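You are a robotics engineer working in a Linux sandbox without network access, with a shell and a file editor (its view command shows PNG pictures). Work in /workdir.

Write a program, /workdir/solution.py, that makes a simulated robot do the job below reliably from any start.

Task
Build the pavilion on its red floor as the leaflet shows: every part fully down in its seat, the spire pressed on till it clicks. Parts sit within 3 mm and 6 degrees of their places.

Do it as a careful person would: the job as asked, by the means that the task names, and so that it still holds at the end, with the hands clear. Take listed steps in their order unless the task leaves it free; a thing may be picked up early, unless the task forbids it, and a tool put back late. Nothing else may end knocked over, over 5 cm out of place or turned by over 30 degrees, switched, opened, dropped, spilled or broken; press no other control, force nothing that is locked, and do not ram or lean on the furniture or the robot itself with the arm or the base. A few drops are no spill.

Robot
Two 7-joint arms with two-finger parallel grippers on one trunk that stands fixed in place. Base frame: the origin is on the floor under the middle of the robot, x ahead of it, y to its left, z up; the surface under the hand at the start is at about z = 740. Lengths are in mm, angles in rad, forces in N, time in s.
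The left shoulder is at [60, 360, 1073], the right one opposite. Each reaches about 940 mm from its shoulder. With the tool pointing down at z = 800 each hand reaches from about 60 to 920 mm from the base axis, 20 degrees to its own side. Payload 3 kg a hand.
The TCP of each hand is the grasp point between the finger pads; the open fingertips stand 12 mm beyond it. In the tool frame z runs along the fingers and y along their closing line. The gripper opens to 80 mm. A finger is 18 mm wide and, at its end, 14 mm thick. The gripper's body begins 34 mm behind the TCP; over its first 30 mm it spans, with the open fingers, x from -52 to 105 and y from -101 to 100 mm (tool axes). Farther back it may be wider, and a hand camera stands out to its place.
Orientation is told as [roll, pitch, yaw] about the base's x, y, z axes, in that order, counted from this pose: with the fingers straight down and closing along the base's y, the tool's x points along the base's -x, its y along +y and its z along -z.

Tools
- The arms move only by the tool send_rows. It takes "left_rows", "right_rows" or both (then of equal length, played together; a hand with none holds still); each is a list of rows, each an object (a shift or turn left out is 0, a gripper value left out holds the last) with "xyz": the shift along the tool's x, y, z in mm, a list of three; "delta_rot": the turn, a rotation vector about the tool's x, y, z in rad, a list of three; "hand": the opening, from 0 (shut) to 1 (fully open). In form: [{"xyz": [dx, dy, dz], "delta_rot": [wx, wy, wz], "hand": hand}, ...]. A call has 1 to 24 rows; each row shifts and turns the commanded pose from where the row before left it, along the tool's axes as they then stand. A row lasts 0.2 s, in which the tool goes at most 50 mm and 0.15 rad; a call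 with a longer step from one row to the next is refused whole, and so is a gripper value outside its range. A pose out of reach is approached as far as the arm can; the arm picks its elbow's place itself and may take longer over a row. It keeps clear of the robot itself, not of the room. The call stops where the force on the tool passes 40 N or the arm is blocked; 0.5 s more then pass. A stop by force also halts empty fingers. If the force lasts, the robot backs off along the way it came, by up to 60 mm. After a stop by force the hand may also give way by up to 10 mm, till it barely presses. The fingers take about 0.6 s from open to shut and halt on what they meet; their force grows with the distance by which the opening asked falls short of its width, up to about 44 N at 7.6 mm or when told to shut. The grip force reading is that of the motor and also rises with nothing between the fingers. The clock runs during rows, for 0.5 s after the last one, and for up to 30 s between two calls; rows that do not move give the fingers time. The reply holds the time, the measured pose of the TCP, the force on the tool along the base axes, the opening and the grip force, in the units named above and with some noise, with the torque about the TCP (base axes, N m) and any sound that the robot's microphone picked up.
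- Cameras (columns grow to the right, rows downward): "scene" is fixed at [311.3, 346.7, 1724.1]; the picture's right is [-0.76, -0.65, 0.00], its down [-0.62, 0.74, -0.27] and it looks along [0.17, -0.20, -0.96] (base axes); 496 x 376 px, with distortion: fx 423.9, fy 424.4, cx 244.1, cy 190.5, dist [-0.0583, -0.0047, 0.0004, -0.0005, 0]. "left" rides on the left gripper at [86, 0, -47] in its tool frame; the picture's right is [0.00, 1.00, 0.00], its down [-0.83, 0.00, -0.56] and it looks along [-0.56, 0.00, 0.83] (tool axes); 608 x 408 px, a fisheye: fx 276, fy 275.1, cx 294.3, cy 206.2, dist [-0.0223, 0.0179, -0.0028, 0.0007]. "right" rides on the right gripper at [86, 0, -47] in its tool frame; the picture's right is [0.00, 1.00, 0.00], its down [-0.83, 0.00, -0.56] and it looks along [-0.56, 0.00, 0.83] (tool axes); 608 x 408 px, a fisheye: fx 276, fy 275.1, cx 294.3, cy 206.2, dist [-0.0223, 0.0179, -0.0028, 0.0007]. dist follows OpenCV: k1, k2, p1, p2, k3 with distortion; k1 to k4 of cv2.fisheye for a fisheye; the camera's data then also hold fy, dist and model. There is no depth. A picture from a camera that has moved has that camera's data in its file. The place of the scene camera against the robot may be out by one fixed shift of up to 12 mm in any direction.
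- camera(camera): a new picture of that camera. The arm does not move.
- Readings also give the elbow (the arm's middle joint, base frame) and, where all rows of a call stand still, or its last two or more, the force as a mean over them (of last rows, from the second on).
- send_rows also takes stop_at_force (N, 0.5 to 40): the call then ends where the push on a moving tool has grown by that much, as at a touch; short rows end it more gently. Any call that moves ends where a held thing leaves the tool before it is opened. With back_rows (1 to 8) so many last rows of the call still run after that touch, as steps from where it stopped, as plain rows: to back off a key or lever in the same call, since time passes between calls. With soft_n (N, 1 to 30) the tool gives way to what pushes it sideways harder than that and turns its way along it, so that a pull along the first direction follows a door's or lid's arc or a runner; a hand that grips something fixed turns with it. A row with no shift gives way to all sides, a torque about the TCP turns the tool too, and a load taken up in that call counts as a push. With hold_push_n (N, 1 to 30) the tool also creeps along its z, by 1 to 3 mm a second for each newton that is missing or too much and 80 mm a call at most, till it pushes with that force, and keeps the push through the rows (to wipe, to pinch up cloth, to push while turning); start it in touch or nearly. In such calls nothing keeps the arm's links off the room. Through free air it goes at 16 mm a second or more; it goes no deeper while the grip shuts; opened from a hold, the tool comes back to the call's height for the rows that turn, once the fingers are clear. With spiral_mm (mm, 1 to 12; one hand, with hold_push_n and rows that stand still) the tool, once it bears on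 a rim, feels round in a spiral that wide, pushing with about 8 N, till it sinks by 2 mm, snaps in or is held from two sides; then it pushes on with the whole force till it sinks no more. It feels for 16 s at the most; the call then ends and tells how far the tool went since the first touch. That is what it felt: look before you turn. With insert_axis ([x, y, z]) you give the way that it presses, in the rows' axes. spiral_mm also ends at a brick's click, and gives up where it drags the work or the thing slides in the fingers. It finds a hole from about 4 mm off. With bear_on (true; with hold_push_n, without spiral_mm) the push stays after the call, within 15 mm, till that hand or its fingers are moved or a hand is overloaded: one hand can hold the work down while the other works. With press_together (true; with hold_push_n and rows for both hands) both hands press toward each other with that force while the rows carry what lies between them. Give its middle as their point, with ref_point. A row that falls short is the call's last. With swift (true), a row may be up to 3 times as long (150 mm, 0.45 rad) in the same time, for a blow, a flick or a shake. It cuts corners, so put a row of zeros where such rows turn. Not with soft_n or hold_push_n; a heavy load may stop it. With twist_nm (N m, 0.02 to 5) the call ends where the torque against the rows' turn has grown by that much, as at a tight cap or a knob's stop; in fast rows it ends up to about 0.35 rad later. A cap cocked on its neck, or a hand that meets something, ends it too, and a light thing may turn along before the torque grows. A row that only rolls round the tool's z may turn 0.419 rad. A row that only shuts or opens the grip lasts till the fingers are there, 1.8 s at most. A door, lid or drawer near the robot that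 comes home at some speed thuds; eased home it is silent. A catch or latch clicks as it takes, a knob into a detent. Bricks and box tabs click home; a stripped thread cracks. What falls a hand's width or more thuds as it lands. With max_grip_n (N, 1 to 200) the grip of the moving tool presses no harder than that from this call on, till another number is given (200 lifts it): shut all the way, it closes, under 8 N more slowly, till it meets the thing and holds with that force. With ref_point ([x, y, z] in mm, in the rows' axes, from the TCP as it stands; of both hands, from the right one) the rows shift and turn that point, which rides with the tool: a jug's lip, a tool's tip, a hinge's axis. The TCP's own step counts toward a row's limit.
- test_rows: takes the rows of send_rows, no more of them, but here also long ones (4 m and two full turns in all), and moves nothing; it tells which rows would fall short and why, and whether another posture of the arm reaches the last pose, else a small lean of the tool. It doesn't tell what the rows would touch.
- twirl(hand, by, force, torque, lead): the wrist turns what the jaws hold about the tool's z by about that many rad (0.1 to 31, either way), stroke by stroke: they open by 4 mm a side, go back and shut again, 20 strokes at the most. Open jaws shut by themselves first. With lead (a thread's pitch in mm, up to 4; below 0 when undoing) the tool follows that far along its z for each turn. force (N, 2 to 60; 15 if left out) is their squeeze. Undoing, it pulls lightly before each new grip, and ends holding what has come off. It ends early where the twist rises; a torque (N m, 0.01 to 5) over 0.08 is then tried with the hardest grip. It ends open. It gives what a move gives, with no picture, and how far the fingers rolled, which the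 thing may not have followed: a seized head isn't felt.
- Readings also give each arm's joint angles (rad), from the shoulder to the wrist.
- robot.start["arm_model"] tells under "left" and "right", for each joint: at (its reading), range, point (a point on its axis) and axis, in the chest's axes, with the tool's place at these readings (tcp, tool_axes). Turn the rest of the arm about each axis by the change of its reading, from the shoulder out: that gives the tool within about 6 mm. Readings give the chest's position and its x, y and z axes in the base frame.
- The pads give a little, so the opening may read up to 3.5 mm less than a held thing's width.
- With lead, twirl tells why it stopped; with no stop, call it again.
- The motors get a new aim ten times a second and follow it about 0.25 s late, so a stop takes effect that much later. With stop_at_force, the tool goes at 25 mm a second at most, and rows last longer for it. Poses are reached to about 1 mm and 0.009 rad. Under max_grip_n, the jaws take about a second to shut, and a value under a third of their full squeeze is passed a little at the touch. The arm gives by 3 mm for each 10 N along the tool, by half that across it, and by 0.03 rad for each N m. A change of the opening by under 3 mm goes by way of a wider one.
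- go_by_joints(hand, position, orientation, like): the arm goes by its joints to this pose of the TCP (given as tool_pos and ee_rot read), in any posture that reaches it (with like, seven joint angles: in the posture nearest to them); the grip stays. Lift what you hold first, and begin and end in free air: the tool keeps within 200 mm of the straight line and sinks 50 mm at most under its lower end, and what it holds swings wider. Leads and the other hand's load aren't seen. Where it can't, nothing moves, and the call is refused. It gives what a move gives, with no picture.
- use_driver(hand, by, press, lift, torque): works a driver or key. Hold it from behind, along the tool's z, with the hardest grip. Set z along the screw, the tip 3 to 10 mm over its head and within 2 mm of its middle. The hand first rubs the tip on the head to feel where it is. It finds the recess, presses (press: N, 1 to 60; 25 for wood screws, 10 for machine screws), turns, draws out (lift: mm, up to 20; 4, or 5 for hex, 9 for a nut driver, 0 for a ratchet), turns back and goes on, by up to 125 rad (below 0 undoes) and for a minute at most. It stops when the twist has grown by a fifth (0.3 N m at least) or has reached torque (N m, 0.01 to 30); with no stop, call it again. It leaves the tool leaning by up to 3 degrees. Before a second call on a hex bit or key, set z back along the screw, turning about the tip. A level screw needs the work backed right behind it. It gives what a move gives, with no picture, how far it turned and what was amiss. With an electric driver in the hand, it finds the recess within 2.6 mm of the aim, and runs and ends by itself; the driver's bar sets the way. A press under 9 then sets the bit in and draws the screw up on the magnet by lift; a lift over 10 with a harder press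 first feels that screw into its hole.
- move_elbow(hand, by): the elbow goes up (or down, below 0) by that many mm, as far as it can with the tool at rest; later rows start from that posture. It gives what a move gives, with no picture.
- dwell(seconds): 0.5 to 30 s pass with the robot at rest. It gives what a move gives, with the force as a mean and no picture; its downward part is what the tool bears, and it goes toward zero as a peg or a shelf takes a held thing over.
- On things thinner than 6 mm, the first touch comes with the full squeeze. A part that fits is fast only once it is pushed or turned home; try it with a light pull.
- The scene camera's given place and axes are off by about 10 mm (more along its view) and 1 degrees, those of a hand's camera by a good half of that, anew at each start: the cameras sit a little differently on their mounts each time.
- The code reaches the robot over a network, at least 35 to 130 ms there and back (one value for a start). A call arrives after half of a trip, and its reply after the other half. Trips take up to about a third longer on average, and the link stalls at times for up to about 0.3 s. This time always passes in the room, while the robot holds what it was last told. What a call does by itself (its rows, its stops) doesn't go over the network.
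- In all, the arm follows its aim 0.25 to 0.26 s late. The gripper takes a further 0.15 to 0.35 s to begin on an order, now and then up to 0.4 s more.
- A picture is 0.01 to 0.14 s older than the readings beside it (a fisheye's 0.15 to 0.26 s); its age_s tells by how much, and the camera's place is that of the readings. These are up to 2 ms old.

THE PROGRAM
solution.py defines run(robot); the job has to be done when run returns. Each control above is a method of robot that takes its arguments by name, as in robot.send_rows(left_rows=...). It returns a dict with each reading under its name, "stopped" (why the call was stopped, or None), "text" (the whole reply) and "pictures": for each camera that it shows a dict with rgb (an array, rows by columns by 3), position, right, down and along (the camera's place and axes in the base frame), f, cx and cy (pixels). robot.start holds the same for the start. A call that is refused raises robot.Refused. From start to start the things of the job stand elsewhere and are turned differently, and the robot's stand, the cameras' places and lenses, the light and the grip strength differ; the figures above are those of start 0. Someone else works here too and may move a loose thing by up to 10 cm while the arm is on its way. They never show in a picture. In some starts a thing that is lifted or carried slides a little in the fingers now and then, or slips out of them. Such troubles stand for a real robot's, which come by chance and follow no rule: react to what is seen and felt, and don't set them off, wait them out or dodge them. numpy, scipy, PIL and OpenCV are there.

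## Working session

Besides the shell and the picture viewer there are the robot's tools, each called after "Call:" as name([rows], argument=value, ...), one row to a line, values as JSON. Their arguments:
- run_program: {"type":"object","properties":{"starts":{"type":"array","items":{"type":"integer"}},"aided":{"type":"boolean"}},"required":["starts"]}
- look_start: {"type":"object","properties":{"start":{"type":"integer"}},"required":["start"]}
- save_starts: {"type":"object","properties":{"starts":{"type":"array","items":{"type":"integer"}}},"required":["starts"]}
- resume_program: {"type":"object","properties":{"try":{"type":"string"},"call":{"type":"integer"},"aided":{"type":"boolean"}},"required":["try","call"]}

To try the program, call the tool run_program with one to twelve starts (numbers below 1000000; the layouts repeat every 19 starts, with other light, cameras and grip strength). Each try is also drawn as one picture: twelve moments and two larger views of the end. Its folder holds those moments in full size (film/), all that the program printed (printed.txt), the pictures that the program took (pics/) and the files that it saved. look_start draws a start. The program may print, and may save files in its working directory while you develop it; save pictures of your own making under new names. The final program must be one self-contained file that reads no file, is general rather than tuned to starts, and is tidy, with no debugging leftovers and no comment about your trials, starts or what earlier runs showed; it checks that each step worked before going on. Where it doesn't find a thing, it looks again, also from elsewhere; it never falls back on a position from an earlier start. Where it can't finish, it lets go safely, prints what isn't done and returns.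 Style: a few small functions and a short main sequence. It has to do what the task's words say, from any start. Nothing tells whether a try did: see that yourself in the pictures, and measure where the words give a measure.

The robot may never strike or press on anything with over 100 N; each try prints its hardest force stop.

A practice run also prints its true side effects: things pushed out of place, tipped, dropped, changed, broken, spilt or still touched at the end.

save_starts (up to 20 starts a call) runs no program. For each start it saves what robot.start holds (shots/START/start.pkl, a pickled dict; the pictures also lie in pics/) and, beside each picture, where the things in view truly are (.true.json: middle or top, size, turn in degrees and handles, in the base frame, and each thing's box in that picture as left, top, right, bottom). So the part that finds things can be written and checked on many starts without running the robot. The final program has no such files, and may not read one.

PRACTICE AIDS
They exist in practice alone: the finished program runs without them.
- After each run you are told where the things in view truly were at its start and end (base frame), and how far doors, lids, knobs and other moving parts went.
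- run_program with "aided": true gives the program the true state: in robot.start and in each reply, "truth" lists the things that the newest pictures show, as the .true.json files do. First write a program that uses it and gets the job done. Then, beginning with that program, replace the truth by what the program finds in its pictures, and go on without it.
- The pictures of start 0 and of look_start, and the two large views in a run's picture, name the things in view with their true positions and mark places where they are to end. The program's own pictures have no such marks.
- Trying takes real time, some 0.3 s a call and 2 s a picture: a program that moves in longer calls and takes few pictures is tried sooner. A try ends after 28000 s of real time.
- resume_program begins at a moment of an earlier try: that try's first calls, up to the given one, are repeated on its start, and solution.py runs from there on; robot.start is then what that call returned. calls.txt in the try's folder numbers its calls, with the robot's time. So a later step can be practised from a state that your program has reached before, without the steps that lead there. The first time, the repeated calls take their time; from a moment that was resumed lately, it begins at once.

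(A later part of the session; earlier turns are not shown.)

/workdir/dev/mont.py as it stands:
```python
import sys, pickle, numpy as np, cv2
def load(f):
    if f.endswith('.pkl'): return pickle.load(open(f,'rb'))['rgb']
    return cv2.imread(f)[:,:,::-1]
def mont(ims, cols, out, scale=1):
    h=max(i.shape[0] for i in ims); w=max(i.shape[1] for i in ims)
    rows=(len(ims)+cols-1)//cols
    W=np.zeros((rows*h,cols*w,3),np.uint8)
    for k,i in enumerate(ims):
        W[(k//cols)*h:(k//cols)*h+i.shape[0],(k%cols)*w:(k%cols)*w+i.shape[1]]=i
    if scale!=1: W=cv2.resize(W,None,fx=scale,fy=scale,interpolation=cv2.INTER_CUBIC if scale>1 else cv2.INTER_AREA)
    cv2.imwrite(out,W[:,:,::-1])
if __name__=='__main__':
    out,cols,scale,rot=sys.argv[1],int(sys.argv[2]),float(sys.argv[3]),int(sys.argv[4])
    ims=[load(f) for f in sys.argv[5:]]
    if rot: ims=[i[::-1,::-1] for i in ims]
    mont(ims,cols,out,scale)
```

```bash
cd /workdir; ls; ls src dev; wc -l src/*.py; cat src/a_geo.py src/b_shapes.py
```

```text
data
dev
pics
runs
shots
solution.py
src
start0
truth.txt
dev:
base.py
dims.py
e1.py
e2.py
e3.py
e4.py
e5.py
e6.py
e7.py
geo.py
kin.py
lib.py
mont.py
t1.py
t10.py
t11.py
t12.py
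t13.py
t14.py
t15.py
t2.py
t3.py
t4.py
t5.py
t6.py
t7.py
t8.py
t9.py

src:
a_geo.py
b_shapes.py
c_vision.py
d_survey.py
e_arm.py
   56 src/a_geo.py
  180 src/b_shapes.py
  157 src/c_vision.py
  135 src/d_survey.py
  122 src/e_arm.py
  650 total
"""Builds the wedding table pavilion with the left arm, guided by its hand camera.

Lengths are in mm, angles in rad, forces in N. A pose is a 4x4 matrix.
"""
from dataclasses import dataclass
from itertools import product

import cv2
import numpy as np
from scipy.ndimage import gaussian_filter1d
from scipy.optimize import least_squares
from scipy.spatial.transform import Rotation

# ---------------------------------------------------------------- poses


def pose(shift=(0, 0, 0), turn=(0, 0, 0)):
    T = np.eye(4)
    T[:3, :3], T[:3, 3] = Rotation.from_rotvec(turn).as_matrix(), shift
    return T


def upright(x=0., y=0., z=0., yaw=0.):
    return pose((x, y, z), (0, 0, yaw))


def carry(T, points):
    return np.asarray(points) @ T[:3, :3].T + T[:3, 3]


def unit(v):
    return v / (np.linalg.norm(v, axis=-1, keepdims=True) + 1e-12)


def turn_of(T):
    return Rotation.from_matrix(T[:3, :3]).as_rotvec()


def yaw_of(T):
    return np.arctan2(T[1, 0], T[0, 0])


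def tilt_of(T):
    return np.arccos(np.clip(T[2, 2], -1, 1))


def distance(A, B):
    return np.linalg.norm(A[:3, 3] - B[:3, 3])


def raised(T, height):
    return pose((0, 0, height)) @ T


inv = np.linalg.inv

# ---------------------------------------------------------------- shapes

RED, YELLOW, TEAL, WHITE, BROWN, WOOD, PAPER, GOLD = range(8)


def ring(corners, radius=1., phase=0.):
    angle = (np.arange(corners) + phase) * 2 * np.pi / corners
    return radius * np.c_[np.cos(angle), np.sin(angle)]


def rectangle(half_x, half_y):
    return np.array([[1, 1], [-1, 1], [-1, -1], [1, -1]]) * [half_x, half_y]


def octagon(half_width):
    return ring(8, half_width / np.cos(np.pi / 8), .5)


class Shape:
    """Points on a thing's edges, and the convex solids that hide what lies behind it."""

    def __init__(self, spacing=2.5):
        self.spacing, self.solids = spacing, []
        self.edges = np.zeros((0, 14))  # point, stretch, both face normals, sharpness, colour

    def edge(self, start, end, face_a, face_b, sharp, colour):
        count = max(1, round(np.linalg.norm(end - start) / self.spacing))
        points = start + np.outer((np.arange(count) + .5) / count, end - start)
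        rest = np.r_[(end - start) / count, face_a, face_b, sharp, colour]
        self.edges = np.vstack([self.edges, np.c_[points, np.tile(rest, (count, 1))]])

    def rim(self, outline, colour, at):
        """The edge of a flat face in the xy plane of `at`; the face lies left of the outline."""
        points = carry(at, np.c_[outline, np.zeros(len(outline))])
        for start, end in zip(points, np.roll(points, -1, 0)):
            self.edge(start, end, at[:3, 2], unit(np.cross(end - start, at[:3, 2])), 2, colour)
        return self

    def body(self, outline, profile, colour=None, at=np.eye(4), creases=()):
        """An outline swept along z by (scale, height) pairs; with no colour it only hides."""
        rings = [carry(at, np.c_[outline * s, np.full(len(outline), z)]) for s, z in profile]
        up = np.tile(at[:3, 2], (len(outline), 1))
        faces = [-up]
        for low, high in zip(rings, rings[1:]):
            sides = unit(np.cross(np.roll(low, -1, 0) - low, high - low))
            normals = np.vstack([sides, up[0], -up[0]])
            self.solids.append((normals, (normals * np.vstack([low, high[0], low[0]])).sum(1)))
            faces.append(sides)
        faces.append(up)
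        if colour is not None:
            for k, i in product(range(len(rings)), range(len(outline))):
                self.edge(rings[k][i - 1], rings[k][i], faces[k + 1][i - 1], faces[k][i - 1],
                          k in creases, colour)
                if k:
                    self.edge(rings[k - 1][i], rings[k][i], faces[k][i - 1], faces[k][i], 0, colour)
        return self

    def box(self, half_x, half_y, low, high, colour=None, **more):
        return self.body(rectangle(half_x, half_y), [(1, low), (1, high)], colour, **more)

    def band(self, radius, low, high, colour):
        """A painted ring round the z axis."""
        for z, away in ((low, -1), (high, 1)):
            points = np.c_[ring(24, radius), np.full(24, z)]
            for start, end in zip(points, np.roll(points, -1, 0)):
                self.edge(start, end, unit((start + end) * [1, 1, 0]), (0, 0, away), 2, colour)
        return self

    def lathe(self, profile, colour, **more):
        return self.body(ring(20), profile, colour, **more)

    def hides(self, points, eye, margin):
        """Which of the points the shape, grown by margin, hides from the eye (own frame)."""
        hidden = np.zeros(len(points), bool)
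        for normals, offsets in self.solids:
            slope = (eye - points) @ normals.T + 1e-9
            crossing = (offsets + margin - points @ normals.T) / slope
            enter = np.where(slope < 0, crossing, 0).max(1)
            hidden |= enter < np.where(slope > 0, crossing, 1).min(1)
        return hidden


FLOOR_TOP, TENON, PITCH = 28., 14., 52.
CORNERS = rectangle(PITCH, PITCH)


def floor_shape():
    shape = Shape(3).box(80, 80, 0, 13).box(70, 70, 13, FLOOR_TOP)
    top = upright(z=FLOOR_TOP)
    shape.rim(rectangle(80, 80), RED, upright(z=13)).rim(rectangle(70.2, 70.2), RED, top)
    holes = [ring(12, 16)] + [rectangle(8.4, 8.4) + c for c in CORNERS]
    for hole in holes + [rectangle(5.4, 20.4) + (x, 0) for x in (-PITCH, PITCH)]:
        shape.rim(hole[::-1], RED, top)
    return shape


def roof_shape():
    arc = np.linspace(-1.3, 1.3, 7)
    side = np.vstack([np.c_[64.3 + 10.5 * np.cos(arc), 22.5 * k + 10.5 * np.sin(arc)] for k in np.arange(-2.5, 3)])
    outline = np.vstack([side @ upright(yaw=-k * np.pi / 2)[:2, :2] for k in range(4)])
    shape = Shape(3).box(72, 72, 0, 12).rim(outline, RED, upright(z=12))
    for corner in CORNERS:
        shape.rim(octagon(6.25)[::-1] + corner, RED, upright(z=12))
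    shape.body(octagon(26), [(1, 12), (1, 34.2)], WHITE, creases=(0, 1))
    return shape.lathe([(5.6, 34.2), (5.6, 41.5), (2.7, 46)], None)


def railing_shape():
    shape = Shape().box(4.5, 19.5, 0, 16).box(4.8, 34.85, 16, 55, YELLOW, creases=(1,))
    arch = np.vstack([[(-4.7, 24), (4.7, 24)], ring(12, 4.7)[:7] + (0, 38.3)])
    for face, y in product((0, np.pi), (-24, -8, 8, 24)):
        shape.rim(arch[::-1], YELLOW, upright(yaw=face) @ pose((4.8, y, 0), np.ones(3) * 2 * np.pi / 3 ** 1.5))
    return shape


def pillar_shape():
    shape = Shape(2).box(7.4, 7.4, 1, 16.2, WHITE).box(12, 12, 16.2, 26.2, WHITE, creases=(1,))
    shape.lathe([(10.3, 26.2), (10.3, 31), (8.8, 34), (9.45, 55), (8.8, 75), (8.05, 98.2), (11, 106.3),
                 (11.5, 110.4), (11.5, 114.9)], WHITE, creases=(8,))
    shape.band(11.6, 110.5, 112.5, GOLD)
    return shape.lathe([(5.6, 114.9), (5.6, 121.8), (2.7, 125.9)], WHITE)


def urn_shape():
    profile = [(13.4, 0), (14.7, 1.5), (14.7, 18.5), (9.1, 24), (17.6, 40), (18.2, 46), (17.6, 52), (14, 55.5)]
    return Shape().lathe(profile, TEAL).lathe([(14, 55.5), (14.5, 66), (5, 72)], None)


def dome_shape():
    profile = [(22.6, 0), (24.1, 4), (25.7, 9), (27.1, 15), (27.1, 21), (25.8, 27), (22.7, 33), (18.4, 39),
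               (13.1, 44), (8.3, 50.6)]
    return Shape().lathe(profile, YELLOW).lathe([(3, 50.6), (3, 57.5), (1.8, 60)], GOLD)


def spire_shape():
    return Shape(1.5).lathe([(8.2, 0), (8.9, 6), (8.3, 11), (5.5, 18), (2.9, 28), (.8, 36)], BROWN)


def finger_shape(opening):
    shape = Shape().box(33, 103, -150, -34)
    for side in (-1, 1):
        shape.box(10, 7.5, -9, 12.5, at=pose((0, side * (opening / 2 + 7), 0)))
        shape.box(12, 10, -24, 0, at=pose((0, side * (opening / 2 + 8), -6), (side * .5, 0, 0)))
        shape.box(13, 10, -45, -22, at=pose((0, side * (opening / 2 + 18), 0)))
    return shape


def block_shape():
    return Shape(5).box(65, 135, 0, 22, WOOD)


@dataclass(eq=False)
class Kind:
    name: str
    shape: Shape
    colour: int
    boxes: list  # half x, half y, bottom, top: the room that it takes
    turns: int  # equal positions in a full turn, 0 if it is round
    area: float = 0  # of its colour, seen from above
    grip_height: float = 0
    grip_width: float = 0
    grip_yaws: tuple = tuple(np.radians(range(0, 360, 15)))
    depth: float = 0  # how far it sinks into its seat

    @property
    def height(self):
        return self.boxes[-1][3]


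FLOOR = Kind("floor", floor_shape(), RED, [(80, 80, 0, 13), (70, 70, 13, 28)], 2, 23000)
BLOCK = Kind("block", block_shape(), WOOD, [(65, 135, 0, 22)], 2, 28000)
URN = Kind("urn", urn_shape(), TEAL, [(17, 17, 0, 72)], 0, 900, 47, 36, depth=15)
RAILING = Kind("railing", railing_shape(), YELLOW, [(5, 35, 0, 55)], 2, 1500, 42, 9.5,
               (-np.pi / 2, np.pi / 2), 15)
PILLAR = Kind("pillar", pillar_shape(), WHITE, [(12, 12, 0, 126)], 4, 1500, 97, 18, depth=15)
ROOF = Kind("roof", roof_shape(), RED, [(74, 74, 0, 12), (26, 26, 12, 46)], 4, 17000, 27, 52,
            tuple(np.radians(range(0, 360, 45))), 11)
DOME = Kind("dome", dome_shape(), YELLOW, [(26, 26, 0, 60)], 0, 2500, 27.5, 54, depth=12)
SPIRE = Kind("spire", spire_shape(), BROWN, [(9, 9, 0, 36)], 0, 330, 14, 17, depth=9)
```

```bash
cd /workdir; cat src/c_vision.py
```

```text
# ---------------------------------------------------------------- vision

LENS = pose((86, 0, -47))
LENS[:3, :3] = unit(np.array([[0, 1, 0], [-.826, 0, -.563], [-.563, 0, .826]])).T
LIKENESS = np.array([[1, -1, 0], [-.2, 1, -.9], [-1, 1, 0], [-.6, 0, 1], [.8, .2, -1.4],
                     [1, 0, -1], [.3, .3, .4], [.5, .5, -1.2]], np.float32)


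class View:
    """A picture of the hand camera; `mount` corrects the camera's place on the hand."""

    def __init__(self, picture, opening, mount=np.eye(4), tint=(1, 1, 1)):
        axes = np.array([picture[key] for key in ("right", "down", "along")]).T
        self.given = pose(picture["position"], Rotation.from_matrix(axes).as_rotvec())
        self.tool, self.mount = self.given @ inv(LENS), mount
        self.focal = np.array([picture["f"], picture["fy"]])
        self.centre = np.array([picture["cx"], picture["cy"]])
        self.warp = np.r_[picture["dist"][3::-1], 1]
        self.rgb = (picture["rgb"] / 255 / np.array(tint)).astype(np.float32)
        self.fingers = finger_shape(opening)

    @property
    def camera(self):
        return self.given @ self.mount

    def project(self, points):
        local = carry(inv(self.camera), points)
        across = np.hypot(local[..., :1], local[..., 1:2]) + 1e-9
        angle = np.arctan2(across, local[..., 2:])
        radius = np.minimum(angle, 1.5) * np.polyval(self.warp, np.minimum(angle, 1.5) ** 2)
        return self.centre + self.focal * radius * local[..., :2] / across

    def shows(self, points, hiders=()):
        """Which points lie in the picture, hidden by neither the fingers nor the hiders."""
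        pixels = self.project(points)
        shown = np.linalg.norm((pixels - self.centre) / self.focal, axis=1) < 1.03
        shown &= ((pixels > 4) & (pixels < np.array(self.rgb.shape[1::-1]) - 5)).all(1)
        for shape, T in [(self.fingers, self.tool), *hiders]:
            back = inv(T)
            shown[shown] = ~shape.hides(carry(back, points[shown]), carry(back, self.camera[:3, 3]), .8)
        return shown


def sample(image, pixels):
    pixels = pixels.astype(np.float32)
    return cv2.remap(image, pixels[..., 0], pixels[..., 1], cv2.INTER_LINEAR, borderMode=cv2.BORDER_REPLICATE)


def outline(view, shape, T, hiders):
    """A shape's visible edge points, with their outward directions in the picture, colours and weights."""
    points, tangent, face_a, face_b, (sharp, colour, *_) = (
        *np.split(shape.edges[:, :12], 4, 1), shape.edges[:, 12:].T)
    eye = carry(inv(T), view.camera[:3, 3])
    sight = unit(eye - points)
    front_a, front_b = (face_a * sight).sum(1) > .15 * (sharp == 2), (face_b * sight).sum(1) > 0
    keep = np.where(sharp == 2, front_a, (front_a != front_b) | (front_a & (sharp == 1)))
    outward = np.where((front_a & (sharp > 0))[:, None], face_b, unit(face_a + face_b))
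    keep[keep] = ~shape.hides(points[keep], eye, -.25)
    keep[keep] = view.shows(carry(T, points[keep]), hiders)
    points = points[keep]
    pixels, ahead, outside = (view.project(carry(T, points + .1 * step))
                              for step in (0, tangent[keep], outward[keep]))
    normal = unit(ahead - pixels)[:, ::-1] * [1, -1]
    normal *= np.sign(((outside - pixels) * normal).sum(1))[:, None]
    length = 10 * np.linalg.norm(ahead - pixels, axis=1)
    return points, normal, colour[keep].astype(int), np.minimum(length / 3, 1)


def nearest_edges(view, pixels, normal, colour, reach):
    """How far along each normal the nearest clear colour edge lies, and how much it counts."""
    steps = np.arange(-reach - 2, reach + 2.01, .5)
    line = pixels[:, None] + steps[:, None] * normal[:, None]
    beside = normal[:, None, ::-1] * [1, -1]
    profile = sum(sample(view.rgb, line + k * beside) for k in (-1, 0, 1)) / 3
    change = gaussian_filter1d(profile, 1.5, axis=1, order=1)
    slope = np.linalg.norm(change, axis=2) / (np.linalg.norm(profile, axis=2).mean(1, keepdims=True) + .1)
    leaving = (change * LIKENESS[colour][:, None]).sum(2) < 0
    peak = (slope >= np.roll(slope, 1, 1)) & (slope > np.roll(slope, -1, 1)) & (abs(steps) <= reach)
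    merit = peak * slope * np.where(leaving, 1, np.where(colour == WHITE, .6, 0)[:, None])
    best = (merit * np.exp(-.7 * (steps / reach) ** 2)).argmax(1).clip(1, len(steps) - 2)
    before, top, after = (slope[np.arange(len(best)), best + k] for k in (-1, 0, 1))
    offset = steps[best] + .25 * np.clip((after - before) / (2 * top - before - after + 1e-9), -1, 1)
    return offset, merit.any(1) * np.clip(top / .015 - .3, 0, 1)


def shifted(T, frame, step):
    return frame @ pose(step[:3], step[3:6]) @ inv(frame) @ T


def search(view, shape, T, spread, frame, hiders):
    """The pose within `spread` of T at which the shape's outline best bounds its colours."""
    random = np.random.default_rng(0)
    for blur, share in ((4, 1), (2.5, .4), (1.3, .15)):
        visible = outline(view, shape, T, hiders)
        if len(visible[0]) < 8:
            break
        points, normal, colour, size = (column[::1 + len(column) // 250] for column in visible)
        steps = random.uniform(-1, 1, (1000, 6)) * spread * share
        steps[0] = 0
        local = carry(inv(frame) @ T, points)
        moved = local @ Rotation.from_rotvec(steps[:, 3:]).as_matrix().swapaxes(1, 2) + steps[:, None, :3]
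        pixels, score = view.project(carry(frame, moved)), 0
        for c in set(colour):
            image = cv2.GaussianBlur(view.rgb @ LIKENESS[c], (0, 0), blur / 2)
            at, out = pixels[:, colour == c], blur * normal[colour == c]
            score = score + np.tanh(8 * (sample(image, at - out) - sample(image, at + out))) @ size[colour == c]
        T = shifted(T, frame, steps[score.argmax()])
    return T


def refine(views, shape, T, spread, frame, hiders, calibrate=False):
    """Pulls the outline onto the pictures' edges. Returns the pose and the share that matches."""
    scale = np.r_[spread, np.multiply(calibrate, [15, 15, 15, .02, .02, .02])]
    free, mount = np.flatnonzero(scale), views[0].mount

    def place(x):
        step = np.zeros(12)
        step[free] = x * scale[free]
        for view in views:
            view.mount = mount @ pose(step[6:9], step[9:])
        return shifted(T, frame, step)

    def misses(x):
        at = place(x)
        return np.concatenate([((view.project(carry(at, points)) - goal) * normal).sum(1)
                               for view, points, goal, normal, *_ in matches])

    x = np.zeros(len(free))
    for reach in (4, 3, 2, 2):
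        matches, at = [], place(x)
        for view in views:
            points, normal, colour, size = outline(view, shape, at, hiders)
            if len(points) >= 8:
                pixels = view.project(carry(at, points))
                offset, strength = nearest_edges(view, pixels, normal, colour, reach)
                matches.append((view, points, pixels + offset[:, None] * normal, normal, strength, size))
        if not matches:
            return at, 0.
        (strength, size), miss = np.hstack([match[4:] for match in matches]), misses(x)
        slopes = np.array([(misses(x + 1e-4 * e) - miss) / 1e-4 for e in np.eye(len(x))]).T
        for _ in range(5):
            weighted = slopes.T * strength * size / (1 + (miss / (.25 * reach)) ** 2)
            step = -np.linalg.solve(weighted @ slopes + np.eye(len(x)), weighted @ miss + x)
            x, miss = x + step, miss + slopes @ step
    return place(x), np.average(np.minimum(2 * strength, 1) * (abs(miss) < .9), weights=size)


def locate(view, shape, T, spread, frame=None, hiders=()):
    """The pose of a shape expected near T, and how well it fits (0 to 1).

    `spread` bounds its shifts and turns along the axes of `frame`, by default its own.
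    """
    frame, spread = T if frame is None else frame, np.array(spread, float)
    guesses = T, search(view, shape, T, spread, frame, hiders)
    return max((refine([view], shape, guess, spread, frame, hiders) for guess in guesses), key=lambda f: f[1])
```

```bash
cd /workdir; cat src/d_survey.py src/e_arm.py
```

```text
# ---------------------------------------------------------------- reading the table

# Shares of red and green, with the table as grey; the last four are other things' colours.
PALETTE = {RED: (.58, .19), YELLOW: (.455, .435), TEAL: (.12, .42), WHITE: (.29, .333), BROWN: (.43, .385),
           WOOD: (.385, .355), -1: (.333, .333), -2: (.49, .34), -3: (.25, .43), -4: (.44, .24)}
CELL = 3.
SURE = .6  # the share of an outline that must match
PLAN = np.stack(np.meshgrid(np.arange(250, 1100, CELL), np.arange(-560, 800, CELL), indexing="ij"), -1)


def shares(rgb):
    return (rgb[..., :2] + .005) / (rgb.sum(-1, keepdims=True) + .015)


def from_above(view, height):
    """The picture laid flat on a level plane, and where it shows that plane."""
    points = np.dstack([PLAN, np.full(PLAN.shape[:2], height)])
    shown = view.shows(points.reshape(-1, 3)).reshape(PLAN.shape[:2])
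    return sample(view.rgb, view.project(points)), shown


def colours(rgb):
    gaps = np.linalg.norm(shares(rgb)[:, :, None] - np.array(list(PALETTE.values())), axis=-1)
    return np.where(rgb.sum(-1) > .25, np.array(list(PALETTE))[gaps.argmin(-1)], -1)


def table_tint(views, height):
    """The commonest colour in front of the robot, scaled so that the table becomes mid grey."""
    middle = (abs(PLAN - (600, 50)) < (170, 350)).all(-1)
    rgb = np.vstack([flat[shown & middle] for flat, shown in (from_above(v, height) for v in views)])
    counts = np.histogram2d(*shares(rgb).T, 200, [(0, 1)] * 2)[0]
    mode = np.unravel_index(cv2.GaussianBlur(counts, (0, 0), 1.5).argmax(), counts.shape)
    return np.median(rgb[np.linalg.norm(shares(rgb) - (np.array(mode) + .5) / 200, axis=1) < .015], 0) / .55


def blobs(view, kind, table):
    """Places on the table where a patch of the kind's colour has about the kind's size."""
    flat, shown = from_above(view, table + .45 * kind.height)
    mask = cv2.medianBlur(((colours(flat) == kind.colour) & shown).astype(np.uint8), 3)
    if kind is BLOCK:
        mask = cv2.morphologyEx(mask, cv2.MORPH_CLOSE, np.ones((9, 9)))
    _, labels, stats, _ = cv2.connectedComponentsWithStats(mask)
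    size = stats[:, 4] * CELL ** 2 / kind.area
    return [PLAN[labels == k] for k in np.flatnonzero((size > .35) & (size < 3)) if k]


def standing_guesses(kind, patch, table):
    """Upright poses that could have made a patch."""
    middle, _, degrees = cv2.minAreaRect(patch.astype(np.float32))
    if not kind.turns:
        return [upright(*patch.mean(0), table)]
    offsets = (0, -20, 20, -40, 40) if kind is RAILING else (0,)
    return [upright(*middle, table, np.radians(degrees + quarter + offset))
            for quarter in (0, 90)[:4 // kind.turns] for offset in offsets]


def candidates(views, kind, table, hiders):
    """The poses at which the views show a thing of this kind, best first, each with its fit."""
    found = []
    for view in views:
        for patch in blobs(view, kind, table):
            if any(np.linalg.norm(T[:2, 3] - patch.mean(0)) < 25 and fit > SURE for T, fit in found):
                continue
            spread = [15, 15, 0, 0, 0, .2 * (kind.turns > 0)]
            T, _ = max((locate(view, kind.shape, guess, spread, hiders=hiders)
                        for guess in standing_guesses(kind, patch, table)), key=lambda f: f[1])
            found.append(refine(views, kind.shape, T, spread, T, hiders))
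    return sorted(found, key=lambda f: -f[1])


def strongest_border(flats, measure, area, angles, length):
    """The straight border on the table across which a measure of colour rises most.

    Returns its strength and a pose at its middle whose x points across it.
    """
    total, count = 0, 0
    for flat, shown in flats:
        shown = cv2.erode(shown.astype(np.uint8), np.ones((7, 7))) * area
        total = total + shown * np.array(np.gradient(cv2.GaussianBlur(measure(flat), (0, 0), 1)))
        count = count + shown
    rise = total / np.maximum(count, 1)
    best, middle, size = (0, None), np.array(PLAN.shape[1::-1]) / 2, max(PLAN.shape)
    for angle in angles:
        turn = cv2.getRotationMatrix2D(middle, -np.degrees(angle), 1)
        turn[:, 2] += size / 2 - middle
        across = np.cos(angle) * rise[0] + np.sin(angle) * rise[1] - .05 * (count > 0)
        score = cv2.blur(cv2.warpAffine(across, turn, (size, size)), (int(length / CELL), 1))
        if score.max() > best[0]:
            cell = cv2.invertAffineTransform(turn) @ np.r_[cv2.minMaxLoc(score)[3], 1]
            best = score.max(), upright(*(PLAN[0, 0] + CELL * cell[::-1]), 0, angle)
    return best


def fixtures(views, table):
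    """Boxes (pose, half sizes) for the table, the wall beyond its left edge and the leaning leaflets."""
    def bluer(rgb):
        return np.clip((1 / 3 - shares(rgb)[..., 0]) / .02, -.2, 1)

    def whiter(rgb):
        return np.clip((rgb[..., 2] - .55 * rgb[..., 0] - .27) / .12, 0, 1)

    flats = [from_above(view, table) for view in views]
    boxes = [(upright(z=table - 503), (2000, 2000, 500))]
    strength, edge = strongest_border(flats, bluer, PLAN[..., 1] > 430, np.pi / 2 + np.linspace(-.1, .1, 11), 450)
    if strength > .05:
        boxes.append((edge @ pose((520, 0, table)), (500, 2000, 2000)))
    area = PLAN[..., 0] > 600
    for _ in range(2):
        strength, edge = strongest_border(flats, whiter, area, np.linspace(-.5, .5, 41), 420)
        if strength > .03:
            boxes.append((edge @ pose((-8, 0, table), (0, .47, 0)) @ pose((40, 0, 140)), (40, 230, 165)))
            area = area & (abs(PLAN[..., 1] - edge[1, 3]) > 230)
    return boxes


def calibrate(views, sightings):
    """Finds the camera's true mount from views of the floor. Returns the floor's pose."""
    corners = np.c_[CORNERS, np.full(4, FLOOR_TOP)]
    first = sightings[0]

    def misses(x):
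        floor = carry(upright(*x[6:]), corners)
        seen = [carry(view.given @ pose(x[:3], x[3:6]) @ inv(view.camera) @ T, corners)
                for view, T in zip(views, sightings)]
        return np.r_[np.ravel(np.array(seen) - floor), x[:3] / 10, x[3:6] * 60]

    x = least_squares(misses, np.r_[np.zeros(6), first[:3, 3], yaw_of(first)], loss="soft_l1").x
    floor = upright(*x[6:])
    for view in views:
        view.mount = pose(x[:3], x[3:6])
    for _ in range(2):
        floor, fit = refine(views, FLOOR.shape, floor, [20, 20, 20, 0, 0, .1], floor, (), calibrate=True)
    return floor, fit


# ---------------------------------------------------------------- the arm

DOWN = pose(turn=(0, np.pi, 0))


def hand_pose(x, y, z, yaw=0., pitch=0.):
    """The tool pointing down; a positive pitch lifts the camera's side of the hand."""
    return upright(x, y, z, yaw) @ pose(turn=(0, pitch, 0)) @ DOWN


class Arm:
    def __init__(self, robot, side):
        self.robot, self.side, self.reply = robot, side, robot.start
        self.mount, self.tint = np.eye(4), np.ones(3)
        model, chest = robot.start["arm_model"][side], np.array(robot.start["chest position"])
        self.rest, self.limits = np.array(model["at"]), np.array(model["range"]).T + [[.08], [-.08]]
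        self.limits[0, 3] = .62  # keeps the elbow bent
        self.pivots, self.axes = model["point"] + chest, unit(np.array(model["axis"]))
        self.rest_tool = pose(model["tcp"] + chest, Rotation.from_matrix(np.transpose(model["tool_axes"])).as_rotvec())

    def reading(self, name):
        return np.array(self.reply[f"{self.side}_{name}"], float)

    @property
    def tool(self):
        return pose(self.reading("tool_pos"), Rotation.from_euler("xyz", self.reading("ee_rot")).as_rotvec()) @ DOWN

    @property
    def opening(self):
        return float(self.reading("gripper_width"))

    def forward(self, joints):
        """The tool's pose, and each joint's place and axis."""
        R, shift, pivots, axes = np.eye(3), np.zeros(3), [], []
        turns = Rotation.from_rotvec(self.axes * (joints - self.rest)[:, None]).as_matrix()
        for turn, pivot, axis in zip(turns, self.pivots, self.axes):
            pivots.append(R @ pivot + shift)
            axes.append(R @ axis)
            R, shift = R @ turn, R @ (pivot - turn @ pivot) + shift
        return np.vstack([np.c_[R, shift], [0, 0, 0, 1]]) @ self.rest_tool, np.array(pivots), np.array(axes)

    def solve(self, goal):
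        """Joint angles for a tool pose with the elbow straight up, or None."""
        bearing = np.arctan2(*(goal[:3, 3] - self.pivots[0])[1::-1])
        roll = np.arctan2(-goal[0, 1], goal[1, 1]) - bearing
        joints = np.array([-bearing, .3, 0, 1.9, 0, 1, (roll + .8 + np.pi) % (2 * np.pi) - .8 - np.pi])
        for _ in range(25):
            tool, pivots, axes = self.forward(joints)
            miss = np.r_[goal[:3, 3] - tool[:3, 3], 300 * turn_of(goal @ inv(tool))]
            if np.linalg.norm(miss) < .3:
                return joints
            slopes = np.c_[np.cross(axes, tool[:3, 3] - pivots), 300 * axes] * (np.arange(7) != 2)[:, None]
            step = np.linalg.solve(slopes @ slopes.T + 50 * np.eye(7), slopes @ miss)
            joints = np.clip(joints + step / max(1, 2 * abs(step).max()), *self.limits)
        return None

    def send(self, rows, **options):
        """Plays rows; returns why they were stopped, if they were."""
        for first in range(0, len(rows), 24):
            self.reply = self.robot.send_rows(**{f"{self.side}_rows": rows[first:first + 24]}, **options)
            if self.reply["stopped"]:
                break
        return self.reply["stopped"]

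    def shift(self, change, step=30., **options):
        """Moves the tool straight by a change of pose given in its own axes."""
        turn = turn_of(change)
        count = int(1 + max(np.linalg.norm(change[:3, 3]) / step, np.linalg.norm(turn) / .12))
        rows = [dict(xyz=(change[:3, 3] @ pose(turn=turn * k / count)[:3, :3] / count).tolist(),
                     delta_rot=(turn / count).tolist()) for k in range(count)]
        return self.send(rows + [{}] * (count % 24 > 0), **options)

    def move(self, goal, step=30., **options):
        return self.shift(inv(self.tool) @ goal, step, **options)

    def swing(self, goal, joints):
        """Moves to a pose by the joints, or straight where that is refused."""
        angles = Rotation.from_matrix((goal @ DOWN)[:3, :3]).as_euler("xyz")
        try:
            self.reply = self.robot.go_by_joints(hand=self.side, position=goal[:3, 3].tolist(),
                                                 orientation=angles.tolist(), like=joints.tolist())
        except self.robot.Refused:
            return self.move(goal)
        return self.reply["stopped"]

    def open(self, width):
        self.send([dict(hand=min(width / 80, 1))])

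    def close(self, force):
        self.send([dict(hand=0)], max_grip_n=force)
        self.send([{}] * 2)

    def look(self):
        return View(self.robot.camera(camera=self.side)["pictures"][self.side], self.opening, self.mount, self.tint)


def box_points(half_x, half_y, low, high, x=0., y=0.):
    """Points over a box's surface."""
    bounds = np.array([(x - half_x, x + half_x), (y - half_y, y + half_y), (low, high)], float)
    grid = np.array(list(product(*(np.linspace(a, b, int((b - a) / 14) + 2) for a, b in bounds))))
    return grid[(grid[:, :, None] == bounds).any((1, 2))]


HAND = np.vstack([box_points(22, 101, -45, -34), box_points(32, 103, -110, -48), box_points(12, 22, -80, -34, -41),
                  box_points(30, 20, -80, -34, 77), box_points(46, 46, -170, -115)])


def hand_points(opening):
    fingers = [box_points(10, half, low, high, y=side * (opening / 2 + half))
               for side in (-1, 1) for half, low, high in ((7.5, -8, 12), (13, -34, -16))]
    return np.vstack([HAND, *fingers])


def gaps(boxes, points, radii=0.):
    """How far the points, or balls round them, stay from each box."""
    result = []
    for T, half in boxes:
        outside = abs((points - T[:3, 3]) @ T[:3, :3]) - half
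        result.append((np.linalg.norm(outside.clip(0), axis=1) + outside.max(1).clip(max=0) - radii).min())
    return np.array(result)
```

```bash
cd /workdir; cat dev/lib.py; cat dev/t14.py; cat solution.py; ls runs; ls start0/pics; ls shots | head -30
```

```text
import glob, pickle, time, sys, os
exec(''.join(open(f).read() for f in sorted(glob.glob('/workdir/src/[a-y]_*.py'))))
sys.path.insert(0,'/workdir/dev')
from mont import mont
np.set_printoptions(precision=2, suppress=True, linewidth=190)
def load(f): return pickle.load(open(f,'rb'))
def calpose(c): return pose(c[:3], np.radians(c[3:]))
CAL0 = calpose([3.905,3.785,14.582,0.071,0.589,0.084]); CAL0R = calpose([0.395,-2.135,10.495,0.27,0.709,-0.379])
def view(f, mount=np.eye(4), tint=(1,1,1)):
    p=load(f); v=View(p,p['w'],mount,tint); v.pic=p; return v
def six(T): return np.r_[T[:3,3], np.degrees(turn_of(T))]
def draw(v, items, s=3, crop=True, size=None, hiders=()):
    im=v.pic['rgb'] if hasattr(v,'pic') else (v.rgb.clip(0,1)*255).astype(np.uint8)
    P=[v.project(carry(T,outline(v,sh,T,hiders)[0])) for sh,T in items]
    A=np.vstack(P)
    H,W=im.shape[:2]
    if crop and len(A): lo=np.maximum(A.min(0)-15,0).astype(int); hi=np.minimum(A.max(0)+15,[W,H]).astype(int)
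    else: lo=np.zeros(2,int); hi=np.array([W,H])
    if size: s=size/(hi-lo).max()
    im=cv2.resize(im[lo[1]:hi[1],lo[0]:hi[0]],None,fx=s,fy=s,interpolation=cv2.INTER_CUBIC)
    for k,p in enumerate(P):
        for u in (p-lo+.5)*s-.5: cv2.circle(im,tuple(np.round(u).astype(int)),1,[(0,255,0),(0,255,255),(255,0,255),(60,60,255)][k%4],-1)
    return np.ascontiguousarray(im[::-1,::-1])
exec(open('/workdir/dev/t7.py').read().split('def groups')[0])
cals=load('data/cals.pkl'); tints=load('data/tints.pkl')
for k in map(int,sys.argv[1:]):
    m,Tf=cals[k]; T=load(f'data/{k}/T.pkl'); t0=time.time()
    V=[view(f'data/{k}/S{i}.pkl',np.eye(4),tints[k]) for i in range(4)]
    # uncalibrated floor
    S=[]
    for v in V:
        c=[locate(v,FLOOR.shape,g,[20,20,20,0,0,.15]) for p in blobs(v,FLOOR,740) for g in standing_guesses(FLOOR,p,740)]
        S.append(max(c,key=lambda f:f[1]) if c else (None,0))
    good=[i for i in range(4) if S[i][1]>.7]
    S0=S[good[0]][0]; sg=[min((S[i][0]@upright(yaw=a) for a in (0,np.pi)),key=lambda X:np.linalg.norm(X-S0)) for i in good]
    F,q=calibrate([V[i] for i in good],sg)
    out='%d fl %s q%.2f dz %.1f dcal %s |'%(k,np.array([s[1] for s in S]),q,F[2,3]-Tf[2,3]+.5,six(inv(m@inv(LENS))@V[good[0]].mount@inv(LENS))[:3])
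    for v in V: v.mount=m
    tab=Tf[2,3]-.5
    for kind,n in ((BLOCK,'drying block'),(URN,'flower urn'),(ROOF,'pavilion roof'),(DOME,'onion dome'),(SPIRE,'spire'),(RAILING,'foam railing')):
        c=candidates(V,kind,tab+(8.5 if kind is RAILING else 0),()); p=np.array(T[n]['centre'][:2]); e=[np.linalg.norm(X[:2,3]-p) for X,_ in c]
        near=lambda x: x<6 or (kind is RAILING and abs(x-72)<4)
        out+=' %s %s/%.2f'%(kind.name[:3],' '.join(['%.2f'%f for (X,f),x in zip(c,e) if near(x)][:2]) or 'MISS',max([f for (X,f),x in zip(c,e) if not near(x)],default=0))
    B=fixtures(V,tab); l=min(B[2:],key=lambda b:abs(b[0][1,3]-T['leaflet']['centre'][1]))
    print(out,len(B),'%.0f'%(l[0][1,3]-T['leaflet']['centre'][1]),'%.0fs'%(time.time()-t0),flush=True)
import numpy as np, cv2, pickle
from scipy.spatial.transform import Rotation as Rot
np.set_printoptions(precision=2, suppress=True, linewidth=170)
R0 = np.diag([-1., 1., -1.])
CAM = np.array([86., 0, -47.])
AL = np.array([-.563, 0, .826])
def ori(roll=0., pitch=0., yaw=0.):
    return Rot.from_euler('xyz', [roll, pitch, yaw]).as_matrix() @ R0
class Arm:
    def __init__(s, robot, side):
        s.robot, s.side, s.r = robot, side, robot.start
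        s.cp, s.cR = s.p, s.R
    @property
    def p(s): return np.array(s.r[s.side + '_tool_pos'], float)
    @property
    def R(s): return ori(*s.r[s.side + '_ee_rot'])
    @property
    def F(s): return np.array(s.r[s.side + '_contact_force'], float)
    @property
    def w(s): return s.r[s.side + '_gripper_width']
    def rows(s, p, R=None, step=45., hand=None):
        p0, Ra = s.cp, s.cR
        R = Ra if R is None else R
        w = Rot.from_matrix(Ra.T @ R).as_rotvec()
        d = np.array(p) - p0
        n = int(max(1, np.ceil(np.linalg.norm(d) / step), np.ceil(np.linalg.norm(w) / .14)))
        out = []
        for i in range(n):
            Ri = Ra @ Rot.from_rotvec(w * i / n).as_matrix()
            row = dict(xyz=(Ri.T @ d / n).tolist(), delta_rot=(w / n).tolist())
            if hand is not None: row['hand'] = hand
            out.append(row)
        s.cp, s.cR = np.array(p, float), R
        return out
    def send(s, rows, **kw):
        for i in range(0, len(rows), 24):
            s.r = s.robot.send_rows(**{s.side + '_rows': rows[i:i + 24]}, **kw)
            extra = [l for l in s.r['text'].split('\n') if not l.startswith(('left', 'right', 'chest', 'time_s', 'stops so', 'stopped in'))]
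            if extra: print('   TEXT', extra)
            if s.r['stopped']:
                s.cp, s.cR = s.p, s.R
                print('   STOP', s.r['stopped'][:75]); break
        if 'hold_push_n' in kw: s.cp, s.cR = s.p, s.R
        return s.r
    def go(s, p, R=None, step=45., hand=None, say=None, **kw):
        s.send(s.rows(p, R, step, hand), **kw)
        if not s.r['stopped'] and np.linalg.norm(s.F) < 2.5:
            s.cp = s.cp + .5 * (s.p - s.cp)
            s.cR = Rot.from_rotvec(.4 * Rot.from_matrix(s.R @ s.cR.T).as_rotvec()).as_matrix() @ s.cR
        if say or np.linalg.norm(s.p - p) > 4:
            print(say, 'go', np.round(p, 1), 'err', np.round(s.p - p, 1), 'F', s.F, 'M', s.r[s.side + '_moment'], 'w', s.w, 't', s.r['time_s'])
        return s.r
    def grip(s, v, **kw):
        s.send([dict(hand=v)], **kw)
        print('grip', round(v, 2), s.w, s.r[s.side + '_finger_force'], s.F, s.p)
    def look(s, name=None, cam=None):
        cam = cam or s.side
        r = s.robot.camera(camera=cam)
        pic = r['pictures'][cam]
        pic['tcp'], pic['R'], pic['truth'], pic['w'] = s.p, s.R, r.get('truth'), s.w
        if name:
            pickle.dump(pic, open(name + '.pkl', 'wb'))
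        return pic
    def cam_at(s, c, R, **kw):
        return s.go(np.array(c) - R @ CAM, R, **kw)
def aim(A, tgt, d, R, name=None):
    A.cam_at(np.array(tgt) - d * (R @ AL), R); A.send([{}])
    if name: return A.look(name)
from scipy.optimize import least_squares
class Kin:
    def __init__(s, start, side):
        m = start['arm_model'][side]
        s.at, s.range = np.array(m['at']), np.array(m['range'])
        s.pt = np.array(m['point']) + start['chest position']
        s.ax = np.array(m['axis']); s.ax /= np.linalg.norm(s.ax, axis=1)[:, None]
        s.tcp = np.array(m['tcp']) + start['chest position']; s.R = np.array(m['tool_axes']).T
    def fk(s, q):
        Rs = Rot.from_rotvec(s.ax * (q - s.at)[:, None]).as_matrix()
        R, t, pts = np.eye(3), np.zeros(3), []
        for Ri, p in zip(Rs, s.pt):
            pts.append(R @ p + t)
            R, t = R @ Ri, R @ (p - Ri @ p) + t
        return R @ s.tcp + t, R @ s.R, pts
    def ik(s, p, R, lean=.15):
        az = np.arctan2(*(p - s.pt[0])[1::-1])
        yaw = np.arctan2(-R[0, 1], R[1, 1])
        lo, hi = s.range.T + [[.05], [-.05]]
        lo[3] = .6
        q7 = (yaw - az + .8 + np.pi) % (2 * np.pi) - .8 - np.pi
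        q0 = np.clip([-az, .3, 0, 1.9, 0, 1., q7], lo + .01, hi - .01)
        def res(q):
            t, Q, pts = s.fk(q)
            n = np.cross([0, 0, 1], pts[4] - pts[0]); n /= np.linalg.norm(n)
            e = pts[3] - pts[0]; u = (pts[4] - pts[0]) / np.linalg.norm(pts[4] - pts[0]); e = e - u * (e @ u)
            return np.r_[t - p, 200 * Rot.from_matrix(Q @ R.T).as_rotvec(), 3 * (e @ n / np.linalg.norm(e) + lean)]
        r = least_squares(res, q0, bounds=(lo, hi), max_nfev=40)
        return r.x, np.linalg.norm(r.fun[:6])
def joints(A, K, p, R):
    p = np.array(p, float)
    q, e = K.ik(p, R)
    if e > 1: print('unreachable', p, e); return False
    A.r = A.robot.go_by_joints(hand=A.side, position=p.tolist(), orientation=Rot.from_matrix(R @ R0).as_euler('xyz').tolist(), like=q.tolist())
    A.cp, A.cR = p, R
    if A.r['stopped']: print('J', p, 'err', A.p - p, 'dq', np.array(A.r['left_joint angles']) - q, 'elbow', A.r['left_elbow'], A.r['stopped'], A.r['time_s'])
    return True
def run(robot):
    L = Arm(robot, 'left'); Rr = Arm(robot, 'right'); K = Kin(robot.start, 'left')
    Rr.go([Rr.p[0], Rr.p[1], 1100]); Rr.go([300, -480, 1100])
    L.go([L.p[0], min(L.p[1], 350), 1080])
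    T = {}
    def look(name):
        L.send([{}])
        for t in L.look(name)['truth']: T[t['name']] = t
    for k, (p, pitch, yaw) in enumerate([([480, 300, 1080], .2, 0), ([480, 100, 1080], .2, 0), ([480, -100, 1080], .2, 0), ([560, 330, 1050], .1, 1.2)]):
        joints(L, K, p, ori(0, pitch, yaw)); look('S%d' % k)
    f = np.array(T['pavilion floor']['centre']) + [0, 0, 14]
    for k, (yaw, pitch, d) in enumerate([(1.3, 0, 250), (0, 0, 240), (-1.57, 0, 250), (-.5, .35, 240)]):
        R = ori(0, pitch, yaw)
        joints(L, K, f + d * -(R @ AL) - R @ CAM, R); look('C%d' % k)
    b = np.array(T['drying block']['centre']) + [0, 0, 50]
    for k, (yaw, pitch, d) in enumerate([(1.3, 0, 270), (.5, 0.1, 270)]):
        R = ori(0, pitch, yaw)
        p = b + d * -(R @ AL) - R @ CAM; p[1] = min(p[1], b[1] - 40)
        joints(L, K, p, R); look('B%d' % k)
    for n in ['pavilion roof', 'flower urn', 'onion dome', 'spire']:
        if n not in T: continue
        f = np.array(T[n]['centre']); az = np.arctan2(f[1] - 360, f[0] - 60)
        R = ori(0, 0, az * .5)
        if joints(L, K, f + 250 * -(R @ AL) - R @ CAM, R): look(n.split()[-1])
    pickle.dump(T, open('T.pkl', 'wb'))
002_start11
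003_start0
004_start0
005_start0
006_start0
007_start0
008_start0
009_start0
010_start0
011_start14
012_start0
012_start1
012_start2
012_start3
012_start4
012_start5
012_start6
012_start7
012_start8
013_start10
013_start11
013_start12
013_start13
013_start15
013_start16
013_start17
013_start18
013_start9
000_left.json
000_left.png
000_right.json
000_right.png
000_scene.json
000_scene.png
0
1
10
11
12
13
14
15
16
17
18
2
3
4
5
6
7
8
9
```

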